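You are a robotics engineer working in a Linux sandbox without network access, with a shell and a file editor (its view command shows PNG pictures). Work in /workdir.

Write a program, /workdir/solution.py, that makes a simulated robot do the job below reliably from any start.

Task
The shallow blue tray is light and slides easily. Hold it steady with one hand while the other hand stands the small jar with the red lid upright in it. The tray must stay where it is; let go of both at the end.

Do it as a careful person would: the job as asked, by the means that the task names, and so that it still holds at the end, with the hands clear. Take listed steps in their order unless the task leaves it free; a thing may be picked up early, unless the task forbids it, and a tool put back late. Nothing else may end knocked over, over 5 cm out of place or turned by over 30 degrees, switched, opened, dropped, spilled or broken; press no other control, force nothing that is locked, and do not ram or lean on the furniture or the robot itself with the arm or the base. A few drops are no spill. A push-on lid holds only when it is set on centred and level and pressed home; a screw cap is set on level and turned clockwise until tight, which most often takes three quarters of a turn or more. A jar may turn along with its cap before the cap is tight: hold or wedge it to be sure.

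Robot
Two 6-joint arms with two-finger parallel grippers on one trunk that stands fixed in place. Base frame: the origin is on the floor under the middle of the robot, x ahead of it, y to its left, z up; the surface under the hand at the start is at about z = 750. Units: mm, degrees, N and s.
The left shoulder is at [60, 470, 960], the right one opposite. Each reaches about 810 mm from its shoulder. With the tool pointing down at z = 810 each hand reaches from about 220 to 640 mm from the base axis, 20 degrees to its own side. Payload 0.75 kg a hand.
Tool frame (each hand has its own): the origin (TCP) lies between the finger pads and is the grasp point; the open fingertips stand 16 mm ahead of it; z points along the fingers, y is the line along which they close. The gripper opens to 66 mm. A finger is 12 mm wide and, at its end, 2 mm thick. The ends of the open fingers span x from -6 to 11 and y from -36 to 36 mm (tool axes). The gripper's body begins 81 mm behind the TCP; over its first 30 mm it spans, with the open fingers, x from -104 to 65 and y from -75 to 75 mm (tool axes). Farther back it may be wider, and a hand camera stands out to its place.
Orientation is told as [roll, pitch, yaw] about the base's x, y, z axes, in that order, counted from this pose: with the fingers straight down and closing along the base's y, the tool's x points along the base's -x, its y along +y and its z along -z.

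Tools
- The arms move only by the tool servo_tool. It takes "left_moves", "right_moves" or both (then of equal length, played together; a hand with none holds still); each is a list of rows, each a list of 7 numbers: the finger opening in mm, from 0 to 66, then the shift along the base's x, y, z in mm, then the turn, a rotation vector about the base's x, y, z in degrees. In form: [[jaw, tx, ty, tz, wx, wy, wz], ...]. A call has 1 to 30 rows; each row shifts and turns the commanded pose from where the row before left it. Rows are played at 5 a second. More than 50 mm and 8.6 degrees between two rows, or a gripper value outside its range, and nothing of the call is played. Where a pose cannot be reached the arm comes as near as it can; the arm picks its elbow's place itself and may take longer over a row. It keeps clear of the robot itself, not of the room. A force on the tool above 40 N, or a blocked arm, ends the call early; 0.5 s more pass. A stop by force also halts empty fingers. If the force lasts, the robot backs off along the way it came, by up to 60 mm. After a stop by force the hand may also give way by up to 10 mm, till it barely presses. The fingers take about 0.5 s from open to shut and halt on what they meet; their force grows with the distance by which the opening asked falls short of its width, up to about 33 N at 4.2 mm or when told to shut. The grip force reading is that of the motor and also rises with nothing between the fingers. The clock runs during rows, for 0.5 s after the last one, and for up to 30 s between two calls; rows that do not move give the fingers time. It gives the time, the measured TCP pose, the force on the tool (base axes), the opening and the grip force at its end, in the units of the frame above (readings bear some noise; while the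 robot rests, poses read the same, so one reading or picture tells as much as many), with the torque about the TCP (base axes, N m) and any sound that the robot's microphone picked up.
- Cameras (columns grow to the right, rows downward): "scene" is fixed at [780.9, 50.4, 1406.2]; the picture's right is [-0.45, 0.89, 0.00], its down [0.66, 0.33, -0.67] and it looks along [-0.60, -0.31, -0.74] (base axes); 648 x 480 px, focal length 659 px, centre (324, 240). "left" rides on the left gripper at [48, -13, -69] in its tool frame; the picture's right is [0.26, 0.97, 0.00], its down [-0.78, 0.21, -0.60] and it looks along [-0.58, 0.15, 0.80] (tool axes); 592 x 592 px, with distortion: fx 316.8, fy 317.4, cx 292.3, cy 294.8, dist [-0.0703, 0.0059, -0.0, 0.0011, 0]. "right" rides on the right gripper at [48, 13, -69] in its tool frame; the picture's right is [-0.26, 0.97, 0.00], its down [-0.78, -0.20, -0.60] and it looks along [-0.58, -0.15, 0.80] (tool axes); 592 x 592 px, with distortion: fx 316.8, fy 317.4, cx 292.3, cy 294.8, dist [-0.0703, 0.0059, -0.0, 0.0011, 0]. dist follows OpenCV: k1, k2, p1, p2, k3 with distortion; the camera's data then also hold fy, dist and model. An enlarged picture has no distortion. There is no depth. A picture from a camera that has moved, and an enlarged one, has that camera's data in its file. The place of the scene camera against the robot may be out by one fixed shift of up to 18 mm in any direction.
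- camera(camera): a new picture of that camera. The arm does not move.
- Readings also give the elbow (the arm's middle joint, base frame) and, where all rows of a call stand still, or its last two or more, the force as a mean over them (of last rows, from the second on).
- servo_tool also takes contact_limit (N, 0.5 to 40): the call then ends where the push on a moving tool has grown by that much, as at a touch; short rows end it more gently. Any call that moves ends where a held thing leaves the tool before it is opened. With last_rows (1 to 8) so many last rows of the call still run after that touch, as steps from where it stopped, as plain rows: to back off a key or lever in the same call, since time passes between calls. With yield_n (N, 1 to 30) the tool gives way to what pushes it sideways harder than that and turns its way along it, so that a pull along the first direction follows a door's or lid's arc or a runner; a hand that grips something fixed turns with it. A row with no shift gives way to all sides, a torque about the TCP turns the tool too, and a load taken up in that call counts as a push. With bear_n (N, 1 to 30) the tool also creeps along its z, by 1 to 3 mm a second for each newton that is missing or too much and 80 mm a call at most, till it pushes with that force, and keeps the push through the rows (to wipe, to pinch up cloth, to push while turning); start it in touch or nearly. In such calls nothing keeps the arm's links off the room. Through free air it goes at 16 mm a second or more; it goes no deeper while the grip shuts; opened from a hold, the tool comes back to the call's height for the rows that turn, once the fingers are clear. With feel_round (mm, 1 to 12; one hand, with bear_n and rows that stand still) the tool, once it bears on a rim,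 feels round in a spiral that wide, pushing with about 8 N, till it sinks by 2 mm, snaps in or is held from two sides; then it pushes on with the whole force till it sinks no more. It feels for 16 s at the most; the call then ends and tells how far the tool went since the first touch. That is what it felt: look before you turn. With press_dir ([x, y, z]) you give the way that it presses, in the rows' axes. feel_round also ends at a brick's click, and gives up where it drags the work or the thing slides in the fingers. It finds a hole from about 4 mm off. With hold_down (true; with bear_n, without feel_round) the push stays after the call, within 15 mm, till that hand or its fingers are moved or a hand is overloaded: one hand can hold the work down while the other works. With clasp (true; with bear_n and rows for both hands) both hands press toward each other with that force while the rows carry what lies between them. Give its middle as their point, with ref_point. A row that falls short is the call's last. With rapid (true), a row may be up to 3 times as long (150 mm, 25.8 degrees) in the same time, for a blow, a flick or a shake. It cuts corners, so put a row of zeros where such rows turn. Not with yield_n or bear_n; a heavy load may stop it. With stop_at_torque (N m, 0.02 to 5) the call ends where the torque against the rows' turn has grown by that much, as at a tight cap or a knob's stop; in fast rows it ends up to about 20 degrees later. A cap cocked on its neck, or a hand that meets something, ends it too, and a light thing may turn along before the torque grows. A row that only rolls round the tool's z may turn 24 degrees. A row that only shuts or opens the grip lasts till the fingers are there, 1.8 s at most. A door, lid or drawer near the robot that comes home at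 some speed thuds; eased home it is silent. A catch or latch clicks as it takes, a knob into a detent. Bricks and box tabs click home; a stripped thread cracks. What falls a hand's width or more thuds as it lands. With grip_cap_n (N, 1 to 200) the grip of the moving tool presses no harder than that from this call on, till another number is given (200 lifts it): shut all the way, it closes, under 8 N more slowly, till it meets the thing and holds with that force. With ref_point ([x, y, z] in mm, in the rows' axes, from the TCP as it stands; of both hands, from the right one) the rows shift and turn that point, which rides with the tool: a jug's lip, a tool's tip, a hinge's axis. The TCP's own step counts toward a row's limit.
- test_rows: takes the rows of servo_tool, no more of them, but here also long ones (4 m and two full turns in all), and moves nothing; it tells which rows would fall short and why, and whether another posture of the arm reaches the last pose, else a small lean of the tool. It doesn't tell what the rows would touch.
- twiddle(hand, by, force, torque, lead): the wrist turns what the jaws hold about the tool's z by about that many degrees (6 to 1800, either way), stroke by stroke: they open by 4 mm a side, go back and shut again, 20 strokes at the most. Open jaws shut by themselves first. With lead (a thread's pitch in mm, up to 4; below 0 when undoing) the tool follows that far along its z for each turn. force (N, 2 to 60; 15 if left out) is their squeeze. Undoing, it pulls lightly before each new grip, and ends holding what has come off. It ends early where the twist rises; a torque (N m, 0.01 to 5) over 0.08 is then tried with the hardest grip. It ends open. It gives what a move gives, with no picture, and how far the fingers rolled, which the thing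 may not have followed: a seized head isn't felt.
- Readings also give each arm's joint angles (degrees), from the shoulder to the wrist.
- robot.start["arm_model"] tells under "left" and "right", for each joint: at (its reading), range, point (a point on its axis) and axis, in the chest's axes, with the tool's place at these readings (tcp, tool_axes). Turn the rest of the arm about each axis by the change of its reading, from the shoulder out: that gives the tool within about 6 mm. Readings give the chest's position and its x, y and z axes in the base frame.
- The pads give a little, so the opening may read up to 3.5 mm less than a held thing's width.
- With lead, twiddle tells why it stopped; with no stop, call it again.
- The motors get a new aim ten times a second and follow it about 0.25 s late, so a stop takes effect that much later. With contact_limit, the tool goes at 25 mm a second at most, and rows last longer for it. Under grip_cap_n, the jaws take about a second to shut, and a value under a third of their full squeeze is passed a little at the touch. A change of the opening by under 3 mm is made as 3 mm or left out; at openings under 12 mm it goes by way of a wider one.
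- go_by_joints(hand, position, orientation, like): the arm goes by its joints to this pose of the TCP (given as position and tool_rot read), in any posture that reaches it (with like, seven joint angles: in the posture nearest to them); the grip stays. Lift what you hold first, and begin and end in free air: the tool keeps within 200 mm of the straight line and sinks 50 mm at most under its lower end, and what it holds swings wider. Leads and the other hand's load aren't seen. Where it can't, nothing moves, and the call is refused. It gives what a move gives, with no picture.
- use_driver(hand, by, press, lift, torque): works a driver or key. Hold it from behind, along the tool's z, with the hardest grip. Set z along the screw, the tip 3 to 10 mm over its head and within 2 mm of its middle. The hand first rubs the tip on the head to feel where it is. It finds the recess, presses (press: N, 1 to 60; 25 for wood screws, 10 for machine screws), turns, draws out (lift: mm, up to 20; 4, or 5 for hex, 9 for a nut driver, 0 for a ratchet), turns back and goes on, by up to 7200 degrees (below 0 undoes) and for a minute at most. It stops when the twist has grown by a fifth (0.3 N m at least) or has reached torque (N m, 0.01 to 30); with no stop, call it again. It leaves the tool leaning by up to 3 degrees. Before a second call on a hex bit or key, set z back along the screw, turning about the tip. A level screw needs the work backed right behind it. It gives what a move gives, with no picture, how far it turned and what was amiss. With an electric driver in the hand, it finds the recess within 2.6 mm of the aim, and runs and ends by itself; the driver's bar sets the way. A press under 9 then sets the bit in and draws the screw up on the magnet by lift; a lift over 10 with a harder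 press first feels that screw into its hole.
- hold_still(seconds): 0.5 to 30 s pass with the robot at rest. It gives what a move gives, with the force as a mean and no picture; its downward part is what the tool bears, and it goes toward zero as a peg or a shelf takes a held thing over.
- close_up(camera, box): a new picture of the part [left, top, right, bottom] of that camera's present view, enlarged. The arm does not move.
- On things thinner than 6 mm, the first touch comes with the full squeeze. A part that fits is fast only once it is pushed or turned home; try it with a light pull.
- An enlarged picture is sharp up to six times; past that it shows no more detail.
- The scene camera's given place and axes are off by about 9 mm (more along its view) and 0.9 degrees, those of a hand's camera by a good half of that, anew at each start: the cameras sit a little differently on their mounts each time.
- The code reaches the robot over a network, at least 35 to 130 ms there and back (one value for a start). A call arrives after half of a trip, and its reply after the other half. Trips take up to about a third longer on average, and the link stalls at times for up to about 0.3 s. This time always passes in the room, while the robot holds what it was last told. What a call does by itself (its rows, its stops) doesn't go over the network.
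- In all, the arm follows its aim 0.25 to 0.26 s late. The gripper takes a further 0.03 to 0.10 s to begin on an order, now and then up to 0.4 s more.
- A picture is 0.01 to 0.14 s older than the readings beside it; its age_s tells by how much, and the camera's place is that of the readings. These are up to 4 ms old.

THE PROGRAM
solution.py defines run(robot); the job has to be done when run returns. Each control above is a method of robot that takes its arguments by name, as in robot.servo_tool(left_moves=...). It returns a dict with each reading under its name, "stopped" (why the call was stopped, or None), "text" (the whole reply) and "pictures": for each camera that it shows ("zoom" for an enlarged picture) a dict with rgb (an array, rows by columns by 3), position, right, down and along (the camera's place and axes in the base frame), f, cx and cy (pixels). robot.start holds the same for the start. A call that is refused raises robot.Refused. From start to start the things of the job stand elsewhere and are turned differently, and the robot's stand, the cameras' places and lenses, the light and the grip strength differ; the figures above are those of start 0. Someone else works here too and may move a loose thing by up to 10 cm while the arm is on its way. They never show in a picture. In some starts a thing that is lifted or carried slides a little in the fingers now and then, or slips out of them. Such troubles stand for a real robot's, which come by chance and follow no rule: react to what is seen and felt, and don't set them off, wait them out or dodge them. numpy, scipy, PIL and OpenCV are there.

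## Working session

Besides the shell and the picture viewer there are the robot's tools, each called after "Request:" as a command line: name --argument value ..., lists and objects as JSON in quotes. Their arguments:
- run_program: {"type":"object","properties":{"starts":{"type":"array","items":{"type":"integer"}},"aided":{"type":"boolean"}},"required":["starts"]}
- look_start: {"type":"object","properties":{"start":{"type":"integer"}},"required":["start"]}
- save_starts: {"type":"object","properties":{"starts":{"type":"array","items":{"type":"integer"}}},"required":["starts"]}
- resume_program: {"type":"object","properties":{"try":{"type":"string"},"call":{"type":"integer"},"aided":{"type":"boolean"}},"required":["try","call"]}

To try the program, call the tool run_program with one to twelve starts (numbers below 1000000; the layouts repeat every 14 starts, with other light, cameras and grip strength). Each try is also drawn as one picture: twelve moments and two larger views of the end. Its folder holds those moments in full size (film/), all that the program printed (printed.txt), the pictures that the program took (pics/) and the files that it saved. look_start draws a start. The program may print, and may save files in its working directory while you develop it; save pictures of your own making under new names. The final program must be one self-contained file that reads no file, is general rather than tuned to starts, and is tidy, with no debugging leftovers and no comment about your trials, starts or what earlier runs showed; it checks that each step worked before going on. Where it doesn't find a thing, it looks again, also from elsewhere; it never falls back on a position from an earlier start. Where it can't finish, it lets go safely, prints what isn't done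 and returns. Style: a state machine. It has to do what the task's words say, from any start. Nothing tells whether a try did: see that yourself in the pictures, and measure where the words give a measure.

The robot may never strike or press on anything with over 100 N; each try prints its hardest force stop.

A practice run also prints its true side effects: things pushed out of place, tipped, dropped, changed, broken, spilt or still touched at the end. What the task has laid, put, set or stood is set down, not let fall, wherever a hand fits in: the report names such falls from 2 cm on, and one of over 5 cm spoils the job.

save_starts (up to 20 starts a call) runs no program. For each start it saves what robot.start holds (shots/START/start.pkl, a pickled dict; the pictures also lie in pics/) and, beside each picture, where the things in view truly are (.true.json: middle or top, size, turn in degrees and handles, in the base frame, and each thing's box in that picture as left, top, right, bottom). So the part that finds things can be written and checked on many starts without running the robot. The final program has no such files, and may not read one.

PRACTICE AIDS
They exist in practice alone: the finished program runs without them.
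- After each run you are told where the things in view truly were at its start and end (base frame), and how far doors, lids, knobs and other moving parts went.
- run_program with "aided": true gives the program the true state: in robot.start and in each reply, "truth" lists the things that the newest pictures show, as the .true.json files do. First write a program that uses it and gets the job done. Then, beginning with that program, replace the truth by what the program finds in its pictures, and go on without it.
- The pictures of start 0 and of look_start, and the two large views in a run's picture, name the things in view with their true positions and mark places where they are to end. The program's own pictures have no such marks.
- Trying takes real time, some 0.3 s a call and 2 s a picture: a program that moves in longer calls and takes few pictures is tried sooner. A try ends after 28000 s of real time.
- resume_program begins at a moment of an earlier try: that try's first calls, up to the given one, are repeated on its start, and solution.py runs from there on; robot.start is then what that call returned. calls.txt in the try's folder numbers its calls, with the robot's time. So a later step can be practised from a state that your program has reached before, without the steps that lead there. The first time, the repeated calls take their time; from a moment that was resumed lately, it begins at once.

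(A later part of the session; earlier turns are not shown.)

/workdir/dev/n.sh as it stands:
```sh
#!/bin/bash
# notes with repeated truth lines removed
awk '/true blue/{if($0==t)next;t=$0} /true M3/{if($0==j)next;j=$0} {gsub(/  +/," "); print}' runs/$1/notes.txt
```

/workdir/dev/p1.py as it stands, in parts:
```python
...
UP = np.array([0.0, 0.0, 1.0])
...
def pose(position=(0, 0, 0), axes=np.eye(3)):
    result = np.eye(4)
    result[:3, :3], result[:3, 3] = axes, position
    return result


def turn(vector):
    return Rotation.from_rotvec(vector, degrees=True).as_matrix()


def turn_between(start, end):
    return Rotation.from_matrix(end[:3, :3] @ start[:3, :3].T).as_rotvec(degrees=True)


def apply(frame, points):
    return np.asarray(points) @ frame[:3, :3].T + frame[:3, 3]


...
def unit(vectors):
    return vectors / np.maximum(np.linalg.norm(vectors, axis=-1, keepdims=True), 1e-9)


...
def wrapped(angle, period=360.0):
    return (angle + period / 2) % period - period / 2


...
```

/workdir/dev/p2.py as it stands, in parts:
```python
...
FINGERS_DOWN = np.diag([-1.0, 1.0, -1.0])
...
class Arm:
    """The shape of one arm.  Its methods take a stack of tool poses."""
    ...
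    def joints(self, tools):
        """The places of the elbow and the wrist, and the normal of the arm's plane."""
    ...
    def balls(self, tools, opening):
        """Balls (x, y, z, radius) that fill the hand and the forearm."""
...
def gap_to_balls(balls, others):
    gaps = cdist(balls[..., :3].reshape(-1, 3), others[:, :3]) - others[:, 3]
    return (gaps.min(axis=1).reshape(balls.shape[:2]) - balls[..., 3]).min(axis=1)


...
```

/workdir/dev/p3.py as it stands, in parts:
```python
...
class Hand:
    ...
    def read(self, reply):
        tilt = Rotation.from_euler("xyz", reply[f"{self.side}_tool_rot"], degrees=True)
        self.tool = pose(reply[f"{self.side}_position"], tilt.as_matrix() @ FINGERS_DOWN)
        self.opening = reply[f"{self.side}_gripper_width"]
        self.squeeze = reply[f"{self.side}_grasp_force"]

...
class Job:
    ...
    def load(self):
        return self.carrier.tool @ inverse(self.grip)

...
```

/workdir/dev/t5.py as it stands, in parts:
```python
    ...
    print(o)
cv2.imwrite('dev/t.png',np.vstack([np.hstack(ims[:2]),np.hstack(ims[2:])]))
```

View /workdir/runs/006_start1/fits.jpg

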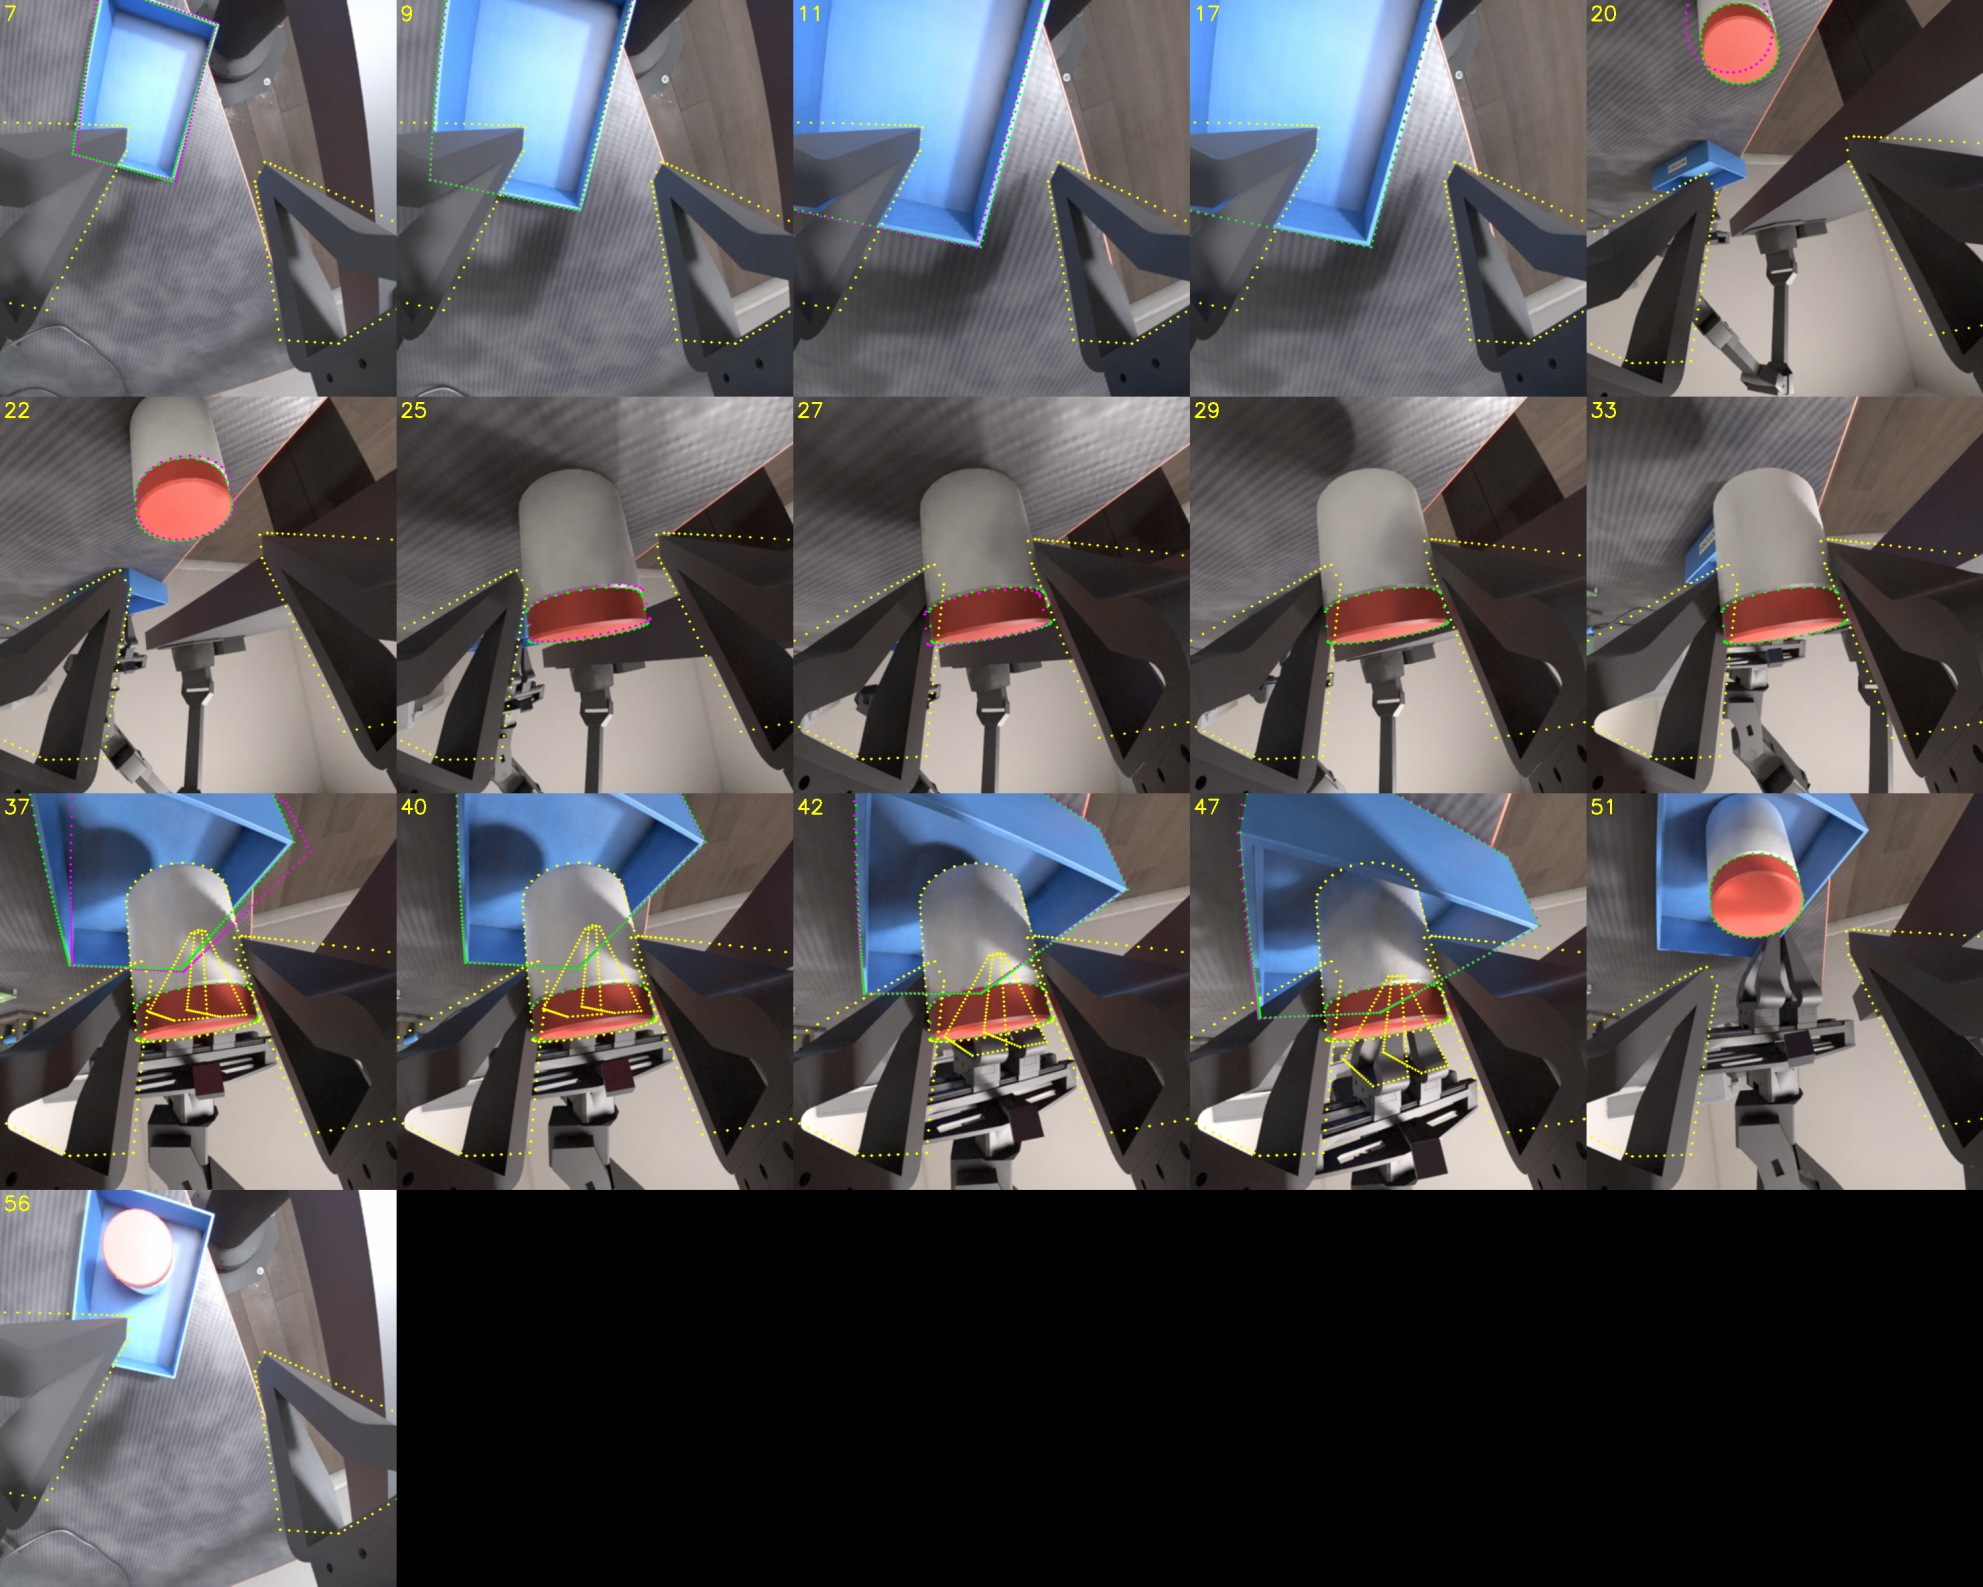

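```bash
cd /workdir; cat > dev/t6.py <<'EOF'
import pickle,sys,numpy as np
np.set_printoptions(precision=2,suppress=True,linewidth=200)
st,log=pickle.load(open(f'runs/{sys.argv[1]}/log.pkl','rb'))
s=sys.argv[2]
cmd=np.array(st[s+'_position'],float)
for i,(n,k,r) in enumerate(log,1):
    if n!='servo_tool':continue
    if s+'_moves' in k: cmd+=np.array(k[s+'_moves'])[:,1:4].sum(0)
    print(i,'*' if s+'_moves' in k else ' ',r['time'],cmd.round(1),r[s+'_position'],r[s+'_wrist_force'],r[s+'_torque'],r[s+'_joint angles'])
for i in sys.argv[3:]: print(log[int(i)-1][2]['text'])
EOF
python3 dev/t6.py 006_start1 left 49; python3 dev/t6.py 006_start1 right | tail -12
```

```text
1 * 3.0 [ 440.  230. 1080.] [441.6, 228.1, 1073.4] [10.4, -11.6, 2.1] [-0.02, 0.13, 0.14] [49.6, -4.9, 0.0, 113.2, -67.4, 46.5, 87.6]
3   6.7 [ 440.  230. 1080.] [441.0, 228.3, 1073.4] [8.4, -9.2, 1.1] [0.1, 0.15, 0.35] [49.6, -5.0, 0.0, 113.4, -67.7, 46.5, 87.6]
6 * 13.8 [300.4 233.8 881.6] [299.7, 234.9, 888.0] [-0.9, 0.1, 4.7] [0.13, -0.02, -0.06] [33.6, 6.2, 0.0, 119.3, 21.8, 58.3, 71.5]
8 * 15.8 [306.2 229.5 814.1] [306.3, 230.3, 822.1] [3.0, -2.7, 5.0] [0.19, 0.36, -0.17] [32.9, 17.1, 0.0, 119.9, 26.2, 50.0, 62.2]
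10 * 17.9 [304.4 229.8 773.4] [305.5, 230.1, 779.9] [4.5, -1.8, 5.8] [0.12, 0.36, -0.19] [33.0, 23.5, 0.0, 120.9, 29.5, 43.3, 58.1]
12 * 19.3 [302.4 230.  775.6] [302.7, 231.4, 778.5] [3.9, -2.7, 0.3] [-0.14, -0.35, 0.21] [33.5, 23.5, 0.0, 121.1, 28.5, 43.3, 60.3]
13 * 20.5 [302.7 229.5 778.7] [299.4, 233.6, 778.1] [-0.5, 1.1, -3.7] [-0.14, -0.39, 0.17] [33.8, 23.5, 0.0, 121.1, 27.2, 44.0, 61.6]
14 * 21.8 [305.6 227.2 782.2] [298.5, 233.6, 778.6] [-0.6, 1.3, -4.2] [0.08, 0.24, -0.15] [33.9, 23.5, 0.0, 121.1, 27.1, 44.2, 61.8]
15 * 23.0 [309.2 224.9 785.2] [299.8, 231.1, 779.2] [-0.9, 0.5, -7.2] [0.06, 0.19, -0.09] [33.9, 23.5, 0.0, 120.9, 27.8, 44.1, 61.7]
16 * 24.3 [311.8 224.7 787.7] [303.0, 231.0, 780.3] [-3.7, 2.0, -9.5] [-0.14, -0.25, 0.12] [33.5, 23.5, 0.0, 120.7, 28.0, 44.1, 61.0]
18 * 25.9 [311.8 224.7 787.7] [304.0, 230.2, 782.5] [1.5, -0.5, -0.5] [-0.02, 0.03, -0.15] [33.5, 23.1, 0.0, 120.6, 27.9, 44.1, 60.7]
19   31.3 [311.8 224.7 787.7] [305.3, 229.6, 783.4] [2.3, -1.7, 0.4] [0.02, 0.06, -0.11] [33.5, 23.0, 0.0, 120.5, 28.0, 44.1, 60.7]
21   33.0 [311.8 224.7 787.7] [305.5, 229.4, 783.6] [2.1, -1.4, -5.4] [0.02, 0.11, -0.05] [33.5, 23.0, 0.0, 120.5, 28.0, 44.1, 60.7]
23   34.4 [311.8 224.7 787.7] [305.7, 229.3, 783.8] [2.4, -0.6, -6.2] [0.06, 0.12, -0.11] [33.5, 22.9, 0.0, 120.5, 28.0, 44.0, 60.7]
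24   36.3 [311.8 224.7 787.7] [305.8, 229.3, 784.1] [1.8, -2.0, -5.5] [0.01, 0.11, -0.08] [33.5, 22.9, 0.0, 120.5, 28.0, 44.0, 60.8]
26   37.7 [311.8 224.7 787.7] [306.0, 229.2, 784.3] [2.7, -1.9, -5.6] [0.07, 0.09, -0.04] [33.5, 22.9, 0.0, 120.5, 28.0, 44.0, 60.8]
28   39.8 [311.8 224.7 787.7] [306.1, 229.1, 784.5] [2.2, -2.1, -5.4] [0.03, 0.1, -0.06] [33.5, 22.8, 0.0, 120.4, 28.0, 44.0, 60.8]
30   41.2 [311.8 224.7 787.7] [306.2, 229.1, 784.6] [2.6, -0.9, -5.6] [0.04, 0.06, -0.1] [33.5, 22.8, 0.0, 120.4, 28.0, 44.0, 60.8]
31   42.5 [311.8 224.7 787.7] [306.4, 229.0, 784.4] [2.9, -1.5, -5.1] [0.05, 0.04, -0.03] [33.5, 22.8, 0.0, 120.4, 28.0, 44.0, 60.8]
32   44.9 [311.8 224.7 787.7] [306.6, 229.0, 784.7] [2.9, -1.6, -4.7] [0.03, 0.07, -0.02] [33.5, 22.8, 0.0, 120.4, 28.0, 44.0, 60.8]
34   46.3 [311.8 224.7 787.7] [306.6, 228.9, 784.8] [2.7, -1.5, -4.1] [0.03, 0.04, -0.04] [33.5, 22.8, 0.0, 120.4, 28.0, 44.0, 60.8]
35   47.6 [311.8 224.7 787.7] [306.7, 228.9, 784.9] [1.8, -1.5, -4.2] [0.02, 0.03, -0.03] [33.5, 22.7, 0.0, 120.4, 28.0, 44.0, 60.8]
36   49.6 [311.8 224.7 787.7] [306.8, 228.7, 785.3] [2.0, -1.6, -4.0] [-0.01, 0.06, -0.04] [33.5, 22.7, 0.0, 120.4, 28.0, 44.0, 60.8]
38   51.1 [311.8 224.7 787.7] [306.9, 228.7, 785.4] [1.9, -1.7, -3.9] [0.02, 0.09, -0.02] [33.5, 22.7, 0.0, 120.4, 28.0, 44.0, 60.8]
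39   52.3 [311.8 224.7 787.7] [306.9, 228.7, 785.5] [2.0, -0.8, -4.1] [0.02, 0.07, -0.02] [33.5, 22.7, 0.0, 120.4, 28.0, 44.0, 60.8]
41   54.2 [311.8 224.7 787.7] [307.0, 228.6, 785.6] [3.0, -2.5, -4.6] [0.05, 0.01, -0.06] [33.5, 22.7, 0.0, 120.4, 28.0, 44.0, 60.8]
43   55.6 [311.8 224.7 787.7] [307.0, 228.6, 785.7] [1.9, -1.0, -3.2] [-0.02, 0.06, -0.02] [33.5, 22.6, 0.0, 120.4, 28.0, 44.0, 60.8]
44   56.7 [311.8 224.7 787.7] [307.1, 228.6, 785.8] [1.6, -0.6, -4.0] [0.01, 0.04, -0.07] [33.5, 22.6, 0.0, 120.4, 28.0, 44.0, 60.8]
45   57.7 [311.8 224.7 787.7] [307.1, 228.6, 785.8] [1.7, -1.1, -4.4] [0.05, 0.07, 0.04] [33.5, 22.6, 0.0, 120.4, 28.0, 44.0, 60.9]
46   58.7 [311.8 224.7 787.7] [307.1, 229.0, 785.7] [1.6, -1.0, -4.1] [0.18, 0.07, 0.03] [33.5, 22.6, 0.0, 120.4, 27.8, 44.0, 61.0]
48   61.0 [311.8 224.7 787.7] [307.2, 229.0, 785.8] [0.6, -1.1, -3.1] [0.13, 0.01, -0.07] [33.5, 22.6, 0.0, 120.4, 27.8, 44.0, 61.0]
49   63.3 [311.8 224.7 787.7] [307.1, 228.9, 785.9] [1.7, -1.6, -3.4] [0.1, 0.02, -0.08] [33.5, 22.6, 0.0, 120.4, 27.9, 44.0, 61.0]
50   64.3 [311.8 224.7 787.7] [307.1, 228.8, 785.9] [1.1, -0.8, -3.9] [0.1, -0.04, -0.03] [33.5, 22.6, 0.0, 120.4, 27.9, 44.0, 61.0]
52   68.8 [311.8 224.7 787.7] [307.2, 228.7, 786.1] [1.2, -0.6, -3.3] [0.12, -0.01, -0.06] [33.5, 22.5, 0.0, 120.4, 27.9, 44.0, 61.0]
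53 * 70.0 [311.8 224.7 787.7] [307.1, 228.8, 786.1] [2.3, -0.3, -2.6] [-0.03, 0.17, -0.04] [33.6, 22.5, 0.0, 120.4, 27.7, 44.0, 61.3]
54 * 72.3 [311.8 224.7 886.6] [305.3, 228.2, 878.2] [-1.6, 1.0, -10.0] [-0.2, -0.41, 0.16] [33.9, 10.1, 0.0, 116.4, 21.9, 59.7, 70.9]
55 * 73.7 [311.8 224.7 886.6] [305.1, 227.7, 879.1] [0.7, -0.2, -8.0] [-0.03, 0.01, 0.04] [33.9, 10.0, 0.0, 116.2, 21.9, 60.0, 70.8]
time: 63.3
left_position: [307.1, 228.9, 785.9]
left_tool_rot: [0.9, 19.2, 49.1]
left_wrist_force: [1.7, -1.6, -3.4]
left_torque: [0.1, 0.02, -0.08]
left_gripper_width: 0.9
left_grasp_force: 30.9
left_joint angles: [33.5, 22.6, 0.0, 120.4, 27.9, 44.0, 61.0]
left_elbow: [202.0, 376.0, 1214.0]
right_position: [305.1, 150.0, 848.9]
right_tool_rot: [2.9, -34.8, 92.1]
right_wrist_force: [-0.2, 0.6, -8.1]
right_torque: [0.32, -0.12, -0.16]
right_gripper_width: 61.9
right_grasp_force: 0.1
right_joint angles: [62.9, 54.4, 0.0, 49.8, 25.3, 48.8, -42.4]
right_elbow: [187.0, -222.0, 1086.0]
right joints allow a turn about the tool's z of: [210.0, -130.0]
chest position: [-0.0, 0.1, 959.8]
chest axes: [[1.0, 0.0, 0.0], [0.0, 1.0, 0.0], [0.0, 0.0, 1.0]]
41 * 54.2 [311.  157.8 806. ] [307.7, 155.4, 809.5] [2.2, 3.8, 4.4] [-0.34, 0.14, 0.24] [63.0, 57.5, 0.0, 52.4, 28.8, 41.0, -47.5]
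43 * 55.6 [311.  157.8 797.4] [307.6, 154.9, 799.8] [1.3, 2.2, 4.6] [-0.33, 0.12, 0.17] [63.0, 58.4, 0.0, 52.6, 29.4, 40.1, -48.3]
44 * 56.7 [311.  157.8 793.7] [306.7, 154.7, 794.8] [-2.2, -2.2, 4.9] [-0.28, 0.09, 0.21] [63.0, 58.8, 0.0, 52.7, 29.9, 39.9, -48.9]
45 * 57.7 [311.  157.8 790.7] [306.4, 154.7, 792.7] [-7.3, -13.3, 7.1] [-0.29, 0.17, 0.2] [63.0, 59.1, 0.0, 52.6, 30.2, 39.8, -49.0]
46 * 58.7 [311.  157.8 787.7] [306.9, 155.9, 792.4] [-5.3, -10.3, 7.4] [-0.29, 0.2, 0.24] [63.0, 59.3, 0.0, 52.4, 30.4, 39.6, -49.3]
48 * 61.0 [311.  157.8 787.7] [306.2, 156.6, 792.8] [2.2, 3.4, -0.3] [0.02, -0.16, -0.07] [62.9, 59.3, 0.0, 52.4, 31.1, 39.5, -49.8]
49 * 63.3 [311.  157.8 879.9] [305.1, 150.0, 848.9] [-0.2, 0.6, -8.1] [0.32, -0.12, -0.16] [62.9, 54.4, 0.0, 49.8, 25.3, 48.8, -42.4]
50 * 64.3 [311.  157.8 879.9] [305.6, 150.5, 851.8] [-0.8, -1.0, -7.9] [0.32, -0.14, -0.16] [62.9, 54.3, 0.0, 49.3, 25.1, 49.3, -42.2]
52 * 68.8 [ 446.1 -222.9 1107.8] [450.9, -218.3, 1101.8] [11.0, 11.8, 0.9] [0.26, 0.06, 0.31] [50.7, -3.2, 0.0, 107.3, -67.6, 50.6, 84.0]
53   70.0 [ 446.1 -222.9 1107.8] [450.8, -218.6, 1101.7] [10.3, 11.5, 0.7] [0.2, 0.06, 0.31] [50.7, -3.2, 0.0, 107.3, -67.6, 50.6, 84.0]
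54   72.3 [ 446.1 -222.9 1107.8] [450.7, -218.9, 1101.6] [8.4, 9.0, 0.1] [0.19, 0.11, 0.23] [50.7, -3.2, 0.0, 107.4, -67.6, 50.7, 84.0]
55   73.7 [ 446.1 -222.9 1107.8] [450.6, -219.2, 1101.7] [6.5, 9.3, -0.1] [0.18, 0.09, 0.18] [50.6, -3.3, 0.0, 107.4, -67.6, 50.7, 84.0]
```

```bash
cd /workdir; cat > dev/t7.py <<'EOF'
import pickle,sys,glob
exec(open('dev/p1.py').read());exec(open('dev/p2.py').read())
np.set_printoptions(precision=2,suppress=True,linewidth=200)
def P(r,s): return pose(r[s+'_position'],Rotation.from_euler('xyz',r[s+'_tool_rot'],degrees=True).as_matrix()@FINGERS_DOWN)
def jac(arm,tool):
    elbow,wrist,normal=(p[0] for p in arm.joints(tool[None]))
    fore=unit(wrist-elbow);z=tool[:3,2]
    axes=np.array([UP,normal,normal,fore,unit(np.cross(fore,z)),z])
    pts=np.array([arm.shoulder,arm.shoulder,elbow,wrist,wrist,wrist])
    return np.c_[np.radians(np.cross(axes,tool[:3,3]-pts)),axes].T
def tw(a,b): return np.r_[b[:3,3]-a[:3,3],turn_between(a,b)]
D=[]
for ri,run in enumerate(sorted(glob.glob('runs/006_*'))):
    st,log=pickle.load(open(run+'/log.pkl','rb'))
    chest=pose(st["chest position"], np.transpose(st["chest axes"]))
    arms={s:Arm(s,apply(chest,st['arm_model'][s]['point'][1])) for s in('left','right')}
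    for s in('left','right'):
        arm=arms[s];cmd=P(st,s);prev=cmd;rows=[]
        for i,(n,k,r) in enumerate(log,1):
            if n!='servo_tool' or s+'_moves' not in k:continue
            last=None
            for row in np.array(k[s+'_moves']):
                cmd=pose(cmd[:3,3]+row[1:4],turn(row[4:])@cmd[:3,:3])
                if np.any(row[1:]): last=row[1:]
            m=P(r,s);J=jac(arm,m)
            lag=np.linalg.solve(J,tw(m,cmd))
            if np.linalg.norm(tw(m,cmd)[:3])>20:
                o='left' if s=='right' else 'right'
                print(run,i,s,'short',tw(m,cmd),'gap',gap_to_balls(arm.balls(m[None],r[s+'_gripper_width']),arms[o].balls(P(r,o)[None],r[o+'_gripper_width'])[0]))
            elif last is not None and len(k[s+'_moves'])>3: rows.append(np.r_[np.linalg.solve(J,last),lag])
        rows=np.array(rows);o=''
        for j in range(6):
            p=rows[rows[:,j]>.15,6+j];n=rows[rows[:,j]<-.15,6+j]
            o+=' | %5.2f %5.2f'%(np.median(p) if len(p) else 0,np.median(n) if len(n) else 0)
        print(run,s[0],o);D.append(rows)
D=np.vstack(D)
for j in range(6):
    p=D[D[:,j]>.15,6+j];n=D[D[:,j]<-.15,6+j];print(j,np.percentile(p,[10,50,90]),np.percentile(n,[10,50,90]))
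EOF
python3 dev/t7.py
```

```text
runs/006_start0 50 left short [ 3.96 -4.95 23.42 -3.09 -0.81 -0.28] gap [169.31]
runs/006_start0 51 left short [ 3.96 -4.45 21.32 -2.78 -0.77 -0.31] gap [169.48]
runs/006_start0 l  | -0.24  0.00 |  1.24 -0.10 | -0.28 -0.33 |  1.29 -1.69 |  0.00 -0.11 |  1.44 -0.40
runs/006_start0 28 right short [ 8.65  3.4  18.43  0.49 -4.15 -0.31] gap [170.93]
runs/006_start0 45 right short [ 3.96  2.45 24.    1.57 -3.72 -0.2 ] gap [19.62]
runs/006_start0 46 right short [ 3.36  2.85 22.    1.49 -3.45 -0.25] gap [19.09]
runs/006_start0 r  |  0.41  0.20 | -0.32 -1.41 |  0.60  0.04 | -0.19  0.11 | -1.15 -2.17 |  0.32 -0.55
runs/006_start1 l  |  0.44 -0.07 |  1.33 -0.75 |  0.16 -0.66 | -0.29 -1.21 |  0.43 -0.22 |  1.29  0.39
runs/006_start1 49 right short [ 5.94  7.83 30.96  2.61 -2.55 -0.94] gap [33.57]
runs/006_start1 50 right short [ 5.44  7.33 28.06  2.61 -2.46 -0.98] gap [32.62]
runs/006_start1 r  |  0.70  0.12 |  0.31 -1.10 |  0.29 -0.25 |  1.07 -0.62 | -1.50 -2.24 |  1.43 -1.08
runs/006_start2 64 left short [ 5.81 -4.28 33.78 -2.99 -2.65 -0.53] gap [278.2]
runs/006_start2 65 left short [ 5.41 -4.08 31.78 -2.94 -2.45 -0.53] gap [277.33]
runs/006_start2 l  |  0.20  0.00 |  0.63 -0.79 | -0.59 -0.09 |  1.00 -1.97 |  0.00 -0.11 |  1.81 -0.11
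runs/006_start2 31 right short [ 7.48  5.23 31.26  0.94 -3.27 -0.25] gap [124.11]
runs/006_start2 33 right short [ 7.08  4.03 30.84  1.07 -3.44 -0.4 ] gap [127.49]
runs/006_start2 34 right short [ 6.27  3.35 29.39  0.96 -3.22 -0.4 ] gap [128.59]
runs/006_start2 35 right short [ 5.72  4.63 20.    0.79 -2.68 -0.44] gap [96.11]
runs/006_start2 45 right short [ 4.06  5.86 27.93  1.48 -2.46 -0.71] gap [31.91]
runs/006_start2 46 right short [ 5.78  7.09 33.09  1.73 -3.02 -0.56] gap [31.32]
runs/006_start2 59 right short [ 5.64  5.13 32.84  1.81 -2.85 -0.66] gap [35.21]
runs/006_start2 60 right short [ 5.34  4.63 31.04  1.78 -2.92 -0.72] gap [35.21]
runs/006_start2 r  |  0.48  0.22 |  0.20 -1.07 |  0.31 -0.48 | -1.60 -0.65 | -0.86 -1.43 |  1.02  1.54
runs/006_start3 58 left short [ 5.82 -5.25 19.25 -1.35 -3.8   0.64] gap [247.47]
runs/006_start3 l  | -0.30  0.00 | -0.13 -0.37 |  1.39  0.31 |  0.76  0.00 | -2.01 -2.77 | -0.01 -1.45
runs/006_start3 30 right short [ 3.81  6.14 18.69  1.71 -0.96 -0.74] gap [83.15]
runs/006_start3 31 right short [ 4.37  6.99 19.95  2.12 -1.17 -0.79] gap [82.73]
runs/006_start3 40 right short [ 0.86  7.75 24.5   1.8  -1.37 -0.35] gap [36.14]
runs/006_start3 41 right short [ 1.24  7.3  28.17  2.26 -1.38 -0.46] gap [33.63]
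runs/006_start3 53 right short [ 3.2   5.79 34.82  2.55 -1.47 -0.73] gap [31.42]
runs/006_start3 54 right short [ 2.7   5.49 32.52  2.46 -1.28 -0.66] gap [28.65]
runs/006_start3 r  |  0.16  0.19 |  0.81 -1.14 |  0.29 -1.59 |  0.50 -0.40 |  1.33  0.47 |  0.68 -0.14
runs/006_start4 52 left short [ 1.65 -4.58 27.81 -3.99 -0.75 -0.62] gap [107.21]
runs/006_start4 53 left short [ 0.25 -3.58 23.61 -3.79 -0.57 -0.52] gap [105.13]
runs/006_start4 l  |  0.17  0.38 |  0.35 -0.54 |  1.58  1.34 |  1.85 -3.43 |  0.00 -1.78 |  3.50 -0.57
runs/006_start4 47 right short [ 6.74  4.34 21.01  1.13 -3.23 -0.29] gap [25.42]
runs/006_start4 48 right short [ 6.34  4.54 20.61  1.21 -3.16 -0.39] gap [25.52]
runs/006_start4 r  |  0.20  0.06 | -0.24 -2.14 |  0.69 -0.26 |  0.21 -0.10 | -0.40 -1.93 |  0.31 -0.37
runs/006_start5 l  |  0.46 -0.32 |  0.79 -1.20 | -0.10 -0.89 |  0.08 -1.20 | -0.05 -0.40 |  1.51  0.72
runs/006_start5 33 right short [ 4.06  6.52 28.11  1.91 -1.46 -0.67] gap [29.36]
runs/006_start5 34 right short [ 4.64  7.25 34.54  2.26 -1.76 -0.87] gap [28.06]
runs/006_start5 46 right short [ 1.37  9.25 35.63  2.5  -1.56 -0.56] gap [24.33]
runs/006_start5 47 right short [ 0.97  8.55 33.73  2.35 -1.43 -0.46] gap [22.94]
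runs/006_start5 r  |  0.41  0.19 |  1.20 -1.07 |  0.21 -2.22 |  0.52 -0.09 |  1.36  0.65 |  0.32  0.09
0 [-0.24  0.27  0.63] [-0.07  0.12  0.35]
1 [-0.33  0.32  1.29] [-1.84 -1.08 -0.54]
2 [-0.57  0.29  1.39] [-1.91 -0.48  0.39]
3 [-1.32  0.27  1.23] [-2.18 -0.69  0.42]
4 [-1.98  0.23  1.5 ] [-2.39 -0.44  0.78]
5 [-0.09  0.91  1.84] [-1.25 -0.28  1.45]
```

```bash
cd /workdir; cat > dev/t8.py <<'EOF'
exec(open('dev/t7.py').read().split('D=[]')[0])
def angles(arm,tool):
    elbow,wrist,normal=(p[0] for p in arm.joints(tool[None]))
    up=unit(elbow-arm.shoulder);fore=unit(wrist-elbow);z=tool[:3,2];h=unit(np.cross(fore,z))
    sa=lambda a,b,ax:np.degrees(np.arctan2(np.cross(a,b)@ax,a@b))
    return np.array([sa(np.array([0,1,0]),normal,UP),sa(UP,up,normal),sa(up,fore,normal),sa(normal,h,fore),sa(fore,z,h),sa(h,tool[:3,1],z)])
def grav(arm,tool):
    elbow,wrist,normal=(p[0] for p in arm.joints(tool[None]))
    fore=unit(wrist-elbow);z=tool[:3,2]
    axes=np.array([UP,normal,normal,fore,unit(np.cross(fore,z)),z]);pts=np.array([arm.shoulder,arm.shoulder,elbow,wrist,wrist,wrist])
    M=[(1,.8,arm.shoulder+.7*(elbow-arm.shoulder)),(2,.75,elbow+.6*(wrist-elbow)),(5,.9,wrist+90*z)]
    return np.array([sum(m*9.81e-3*np.cross(c-pts[j],-UP)@axes[j] for l,m,c in M if j<=l) for j in range(6)])
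D=[]
for ri,run in enumerate(sorted(glob.glob(sys.argv[1]))):
    st,log=pickle.load(open(run+'/log.pkl','rb'))
    chest=pose(st["chest position"], np.transpose(st["chest axes"]))
    for si,s in enumerate(('left','right')):
        arm=Arm(s,apply(chest,st['arm_model'][s]['point'][1]));cmd=P(st,s);prev=cmd
        for i,(n,k,r) in enumerate(log,1):
            if n!='servo_tool' or s+'_moves' not in k:continue
            qs=[angles(arm,cmd)]
            for row in np.array(k[s+'_moves']):
                cmd=pose(cmd[:3,3]+row[1:4],turn(row[4:])@cmd[:3,:3])
                if np.any(row[1:]): qs.append(angles(arm,cmd))
            m=P(r,s)
            if r['stopped']: cmd=m;prev=m;continue
            if len(qs)>1: D.append(np.array([np.full(6,2*ri+si),angles(arm,m)-angles(arm,prev),qs[-1]-qs[-2],wrapped(qs[-1]-angles(arm,m)),grav(arm,m),jac(arm,m).T@np.r_[np.array(r[s+'_wrist_force'])*180/np.pi/1000,r[s+'_torque']]]))
            prev=m
D=np.array(D)
W=np.full((800,1500,3),255,np.uint8)
for j in range(6):
    d=D[:,:,j];ok=(abs(d[:,1])>.7)&(d[:,1]*d[:,2]>0);d=d[ok];sg=np.sign(d[:,1])
    A=np.c_[np.ones(len(d)),d[:,4],sg,sg*abs(d[:,4])]
    c=np.linalg.lstsq(A,d[:,3],rcond=1e-4)[0];print(j,len(d),'const,sag,band,band*g',c,'res',np.std(d[:,3]-A@c).round(2),'raw',d[:,3].std().round(2),'g',np.percentile(d[:,4],[5,95]))
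    A=np.c_[np.ones(len(d)),d[:,4],d[:,5]]
    c=np.linalg.lstsq(A,d[:,3],rcond=1e-4)[0];print('   by torque',c,'res',np.std(d[:,3]-A@c).round(2))
    x0,y0=j%3*500,j//3*400+200;cv2.line(W,(x0,y0),(x0+490,y0),(0,0,0));cv2.line(W,(x0,y0-50),(x0+490,y0-50),(200,200,200))
    for a in d:
        x=(a[4]-d[:,4].min())/(np.ptp(d[:,4])+1e-6) if np.ptp(d[:,4])>.01 else np.random.rand()
        cv2.putText(W,'%x'%int(a[0]),(int(x0+10+x*460),int(y0-50*a[3])),0,.45,(0,0,255) if a[1]>0 else (255,0,0))
cv2.imwrite('dev/t.png',W)
EOF
python3 dev/t8.py 'runs/006_*'; for s in 3 5; do dev/n.sh 006_start$s | sed -n '/HOLD_TRAY/,/REACH_JAR/p'; dev/n.sh 006_start$s | grep 'true blue'; done
```

```text
0 51 const,sag,band,band*g [0.21 0.   0.05 0.  ] res 0.28 raw 0.28 g [0. 0.]
   by torque [0.22 0.   0.04] res 0.27
1 105 const,sag,band,band*g [ 0.75 -0.18  0.02  0.15] res 0.57 raw 1.25 g [ 4.94 10.32]
   by torque [-0.69  0.07 -0.36] res 0.77
2 83 const,sag,band,band*g [ 1.67 -0.48 -0.39  0.2 ] res 0.94 raw 1.04 g [3.18 4.28]
   by torque [ 1.68 -0.47 -0.11] res 0.95
3 99 const,sag,band,band*g [-0.68  0.41  0.06  0.71] res 1.11 raw 1.14 g [-0.5   0.53]
   by torque [-0.68  0.19  0.44] res 1.12
4 100 const,sag,band,band*g [-0.64  2.08  0.08  0.42] res 1.24 raw 1.32 g [-0.24  0.38]
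   by torque [-0.63  1.93 -0.21] res 1.18
5 117 const,sag,band,band*g [0.59 0.   0.26 0.  ] res 1.04 raw 1.07 g [-0.  0.]
   by torque [0.57 0.   5.2 ] res 1.03
STATE HOLD_TRAY
 mv 8 t 16.10 l 5 66.00 [ 8.3 5. -62.7 -1.8 -0.1 -1.6] -> [465.1, 127.7, 825.2] [-0.6, -22.8, -109.2] w 65.90 F [3.2, -1.8, 4.4] 
 see 9 tray [396.42 139.67 750.7 ] d [0.59 0.51 0.62] [ 0.2 -0.35 0.23] q 0.57 0.92 0.93 1.01
 mv 10 t 18.10 l 6 66.00 [ -3.6 1.2 -42.7 0.3 0.1 0.9] -> [463.0, 130.0, 783.9] [-0.6, -22.7, -108.1] w 65.90 F [3.7, -1.9, 4.9] 
 mv 11 t 19.20 l 3 66.00 [-1.7 -0.4 -0.8 0.2 0.1 -0.1] -> [461.3, 130.3, 780.9] [-0.8, -22.5, -108.0] w 65.90 F [-3.4, 2.3, 3.5] 
 see 12 tray [397.25 140.46 751.6 ] d [0.66 0.41 0.91] [ 1.32 -0.55 0.16] q 0.64 0.92 0.97 0.52
pinch miss 1.18 3.14 0.17
 mv 13 t 20.80 l 2 0.00 [0. 0. 0. 0. 0. 0.] -> [461.0, 130.3, 780.6] [-0.9, -22.5, -107.9] w 1.10 F [0.9, 1.1, 5.0] 
held 1.10 25.90
STATE REACH_JAR
 true blue motor tray [397.0, 138.0, 767.0] 163.00 0
 true blue motor tray [396.0, 138.0, 767.0] 163.00 0
 true blue motor tray [395.0, 138.0, 767.0] 163.00 0
 true blue motor tray [393.0, 138.0, 767.0] 163.00 0
STATE HOLD_TRAY
 mv 8 t 14.90 l 5 66.00 [ 0. 1.5 -64.7 -0.4 -0.4 -1.4] -> [432.3, 190.1, 824.5] [-0.6, 8.8, 68.4] w 66.00 F [5.0, -3.7, 5.6] 
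 see 9 tray [375.45 178.24 747.31] d [-0.45 -1.04 0.83] [-0.48 -0.22 -0.02] q 0.84 1.00 0.99 0.42
 mv 10 t 16.90 l 6 66.00 [ -4.6 3.5 -44.3 0.1 0.4 -0.3] -> [427.6, 194.0, 779.4] [-0.3, 8.6, 68.4] w 66.00 F [4.7, -3.4, 5.9] 
 see 11 tray [374.9 176.09 749.24] d [-0.39 -2.25 1.93] [ 0.33 0.54 -0.12] q 0.96 1.00 0.99 1.05
pinch miss -1.00 2.31 0.78
 mv 12 t 18.50 l 2 0.00 [0. 0. 0. 0. 0. 0.] -> [427.5, 194.1, 778.9] [-0.3, 8.7, 68.4] w 1.20 F [4.8, -1.9, 7.0] 
held 1.20 28.00
STATE REACH_JAR
 true blue motor tray [375.0, 174.0, 767.0] -110.00 0
 true blue motor tray [374.0, 174.0, 767.0] -110.00 0
 true blue motor tray [371.0, 175.0, 767.0] -108.00 0
```

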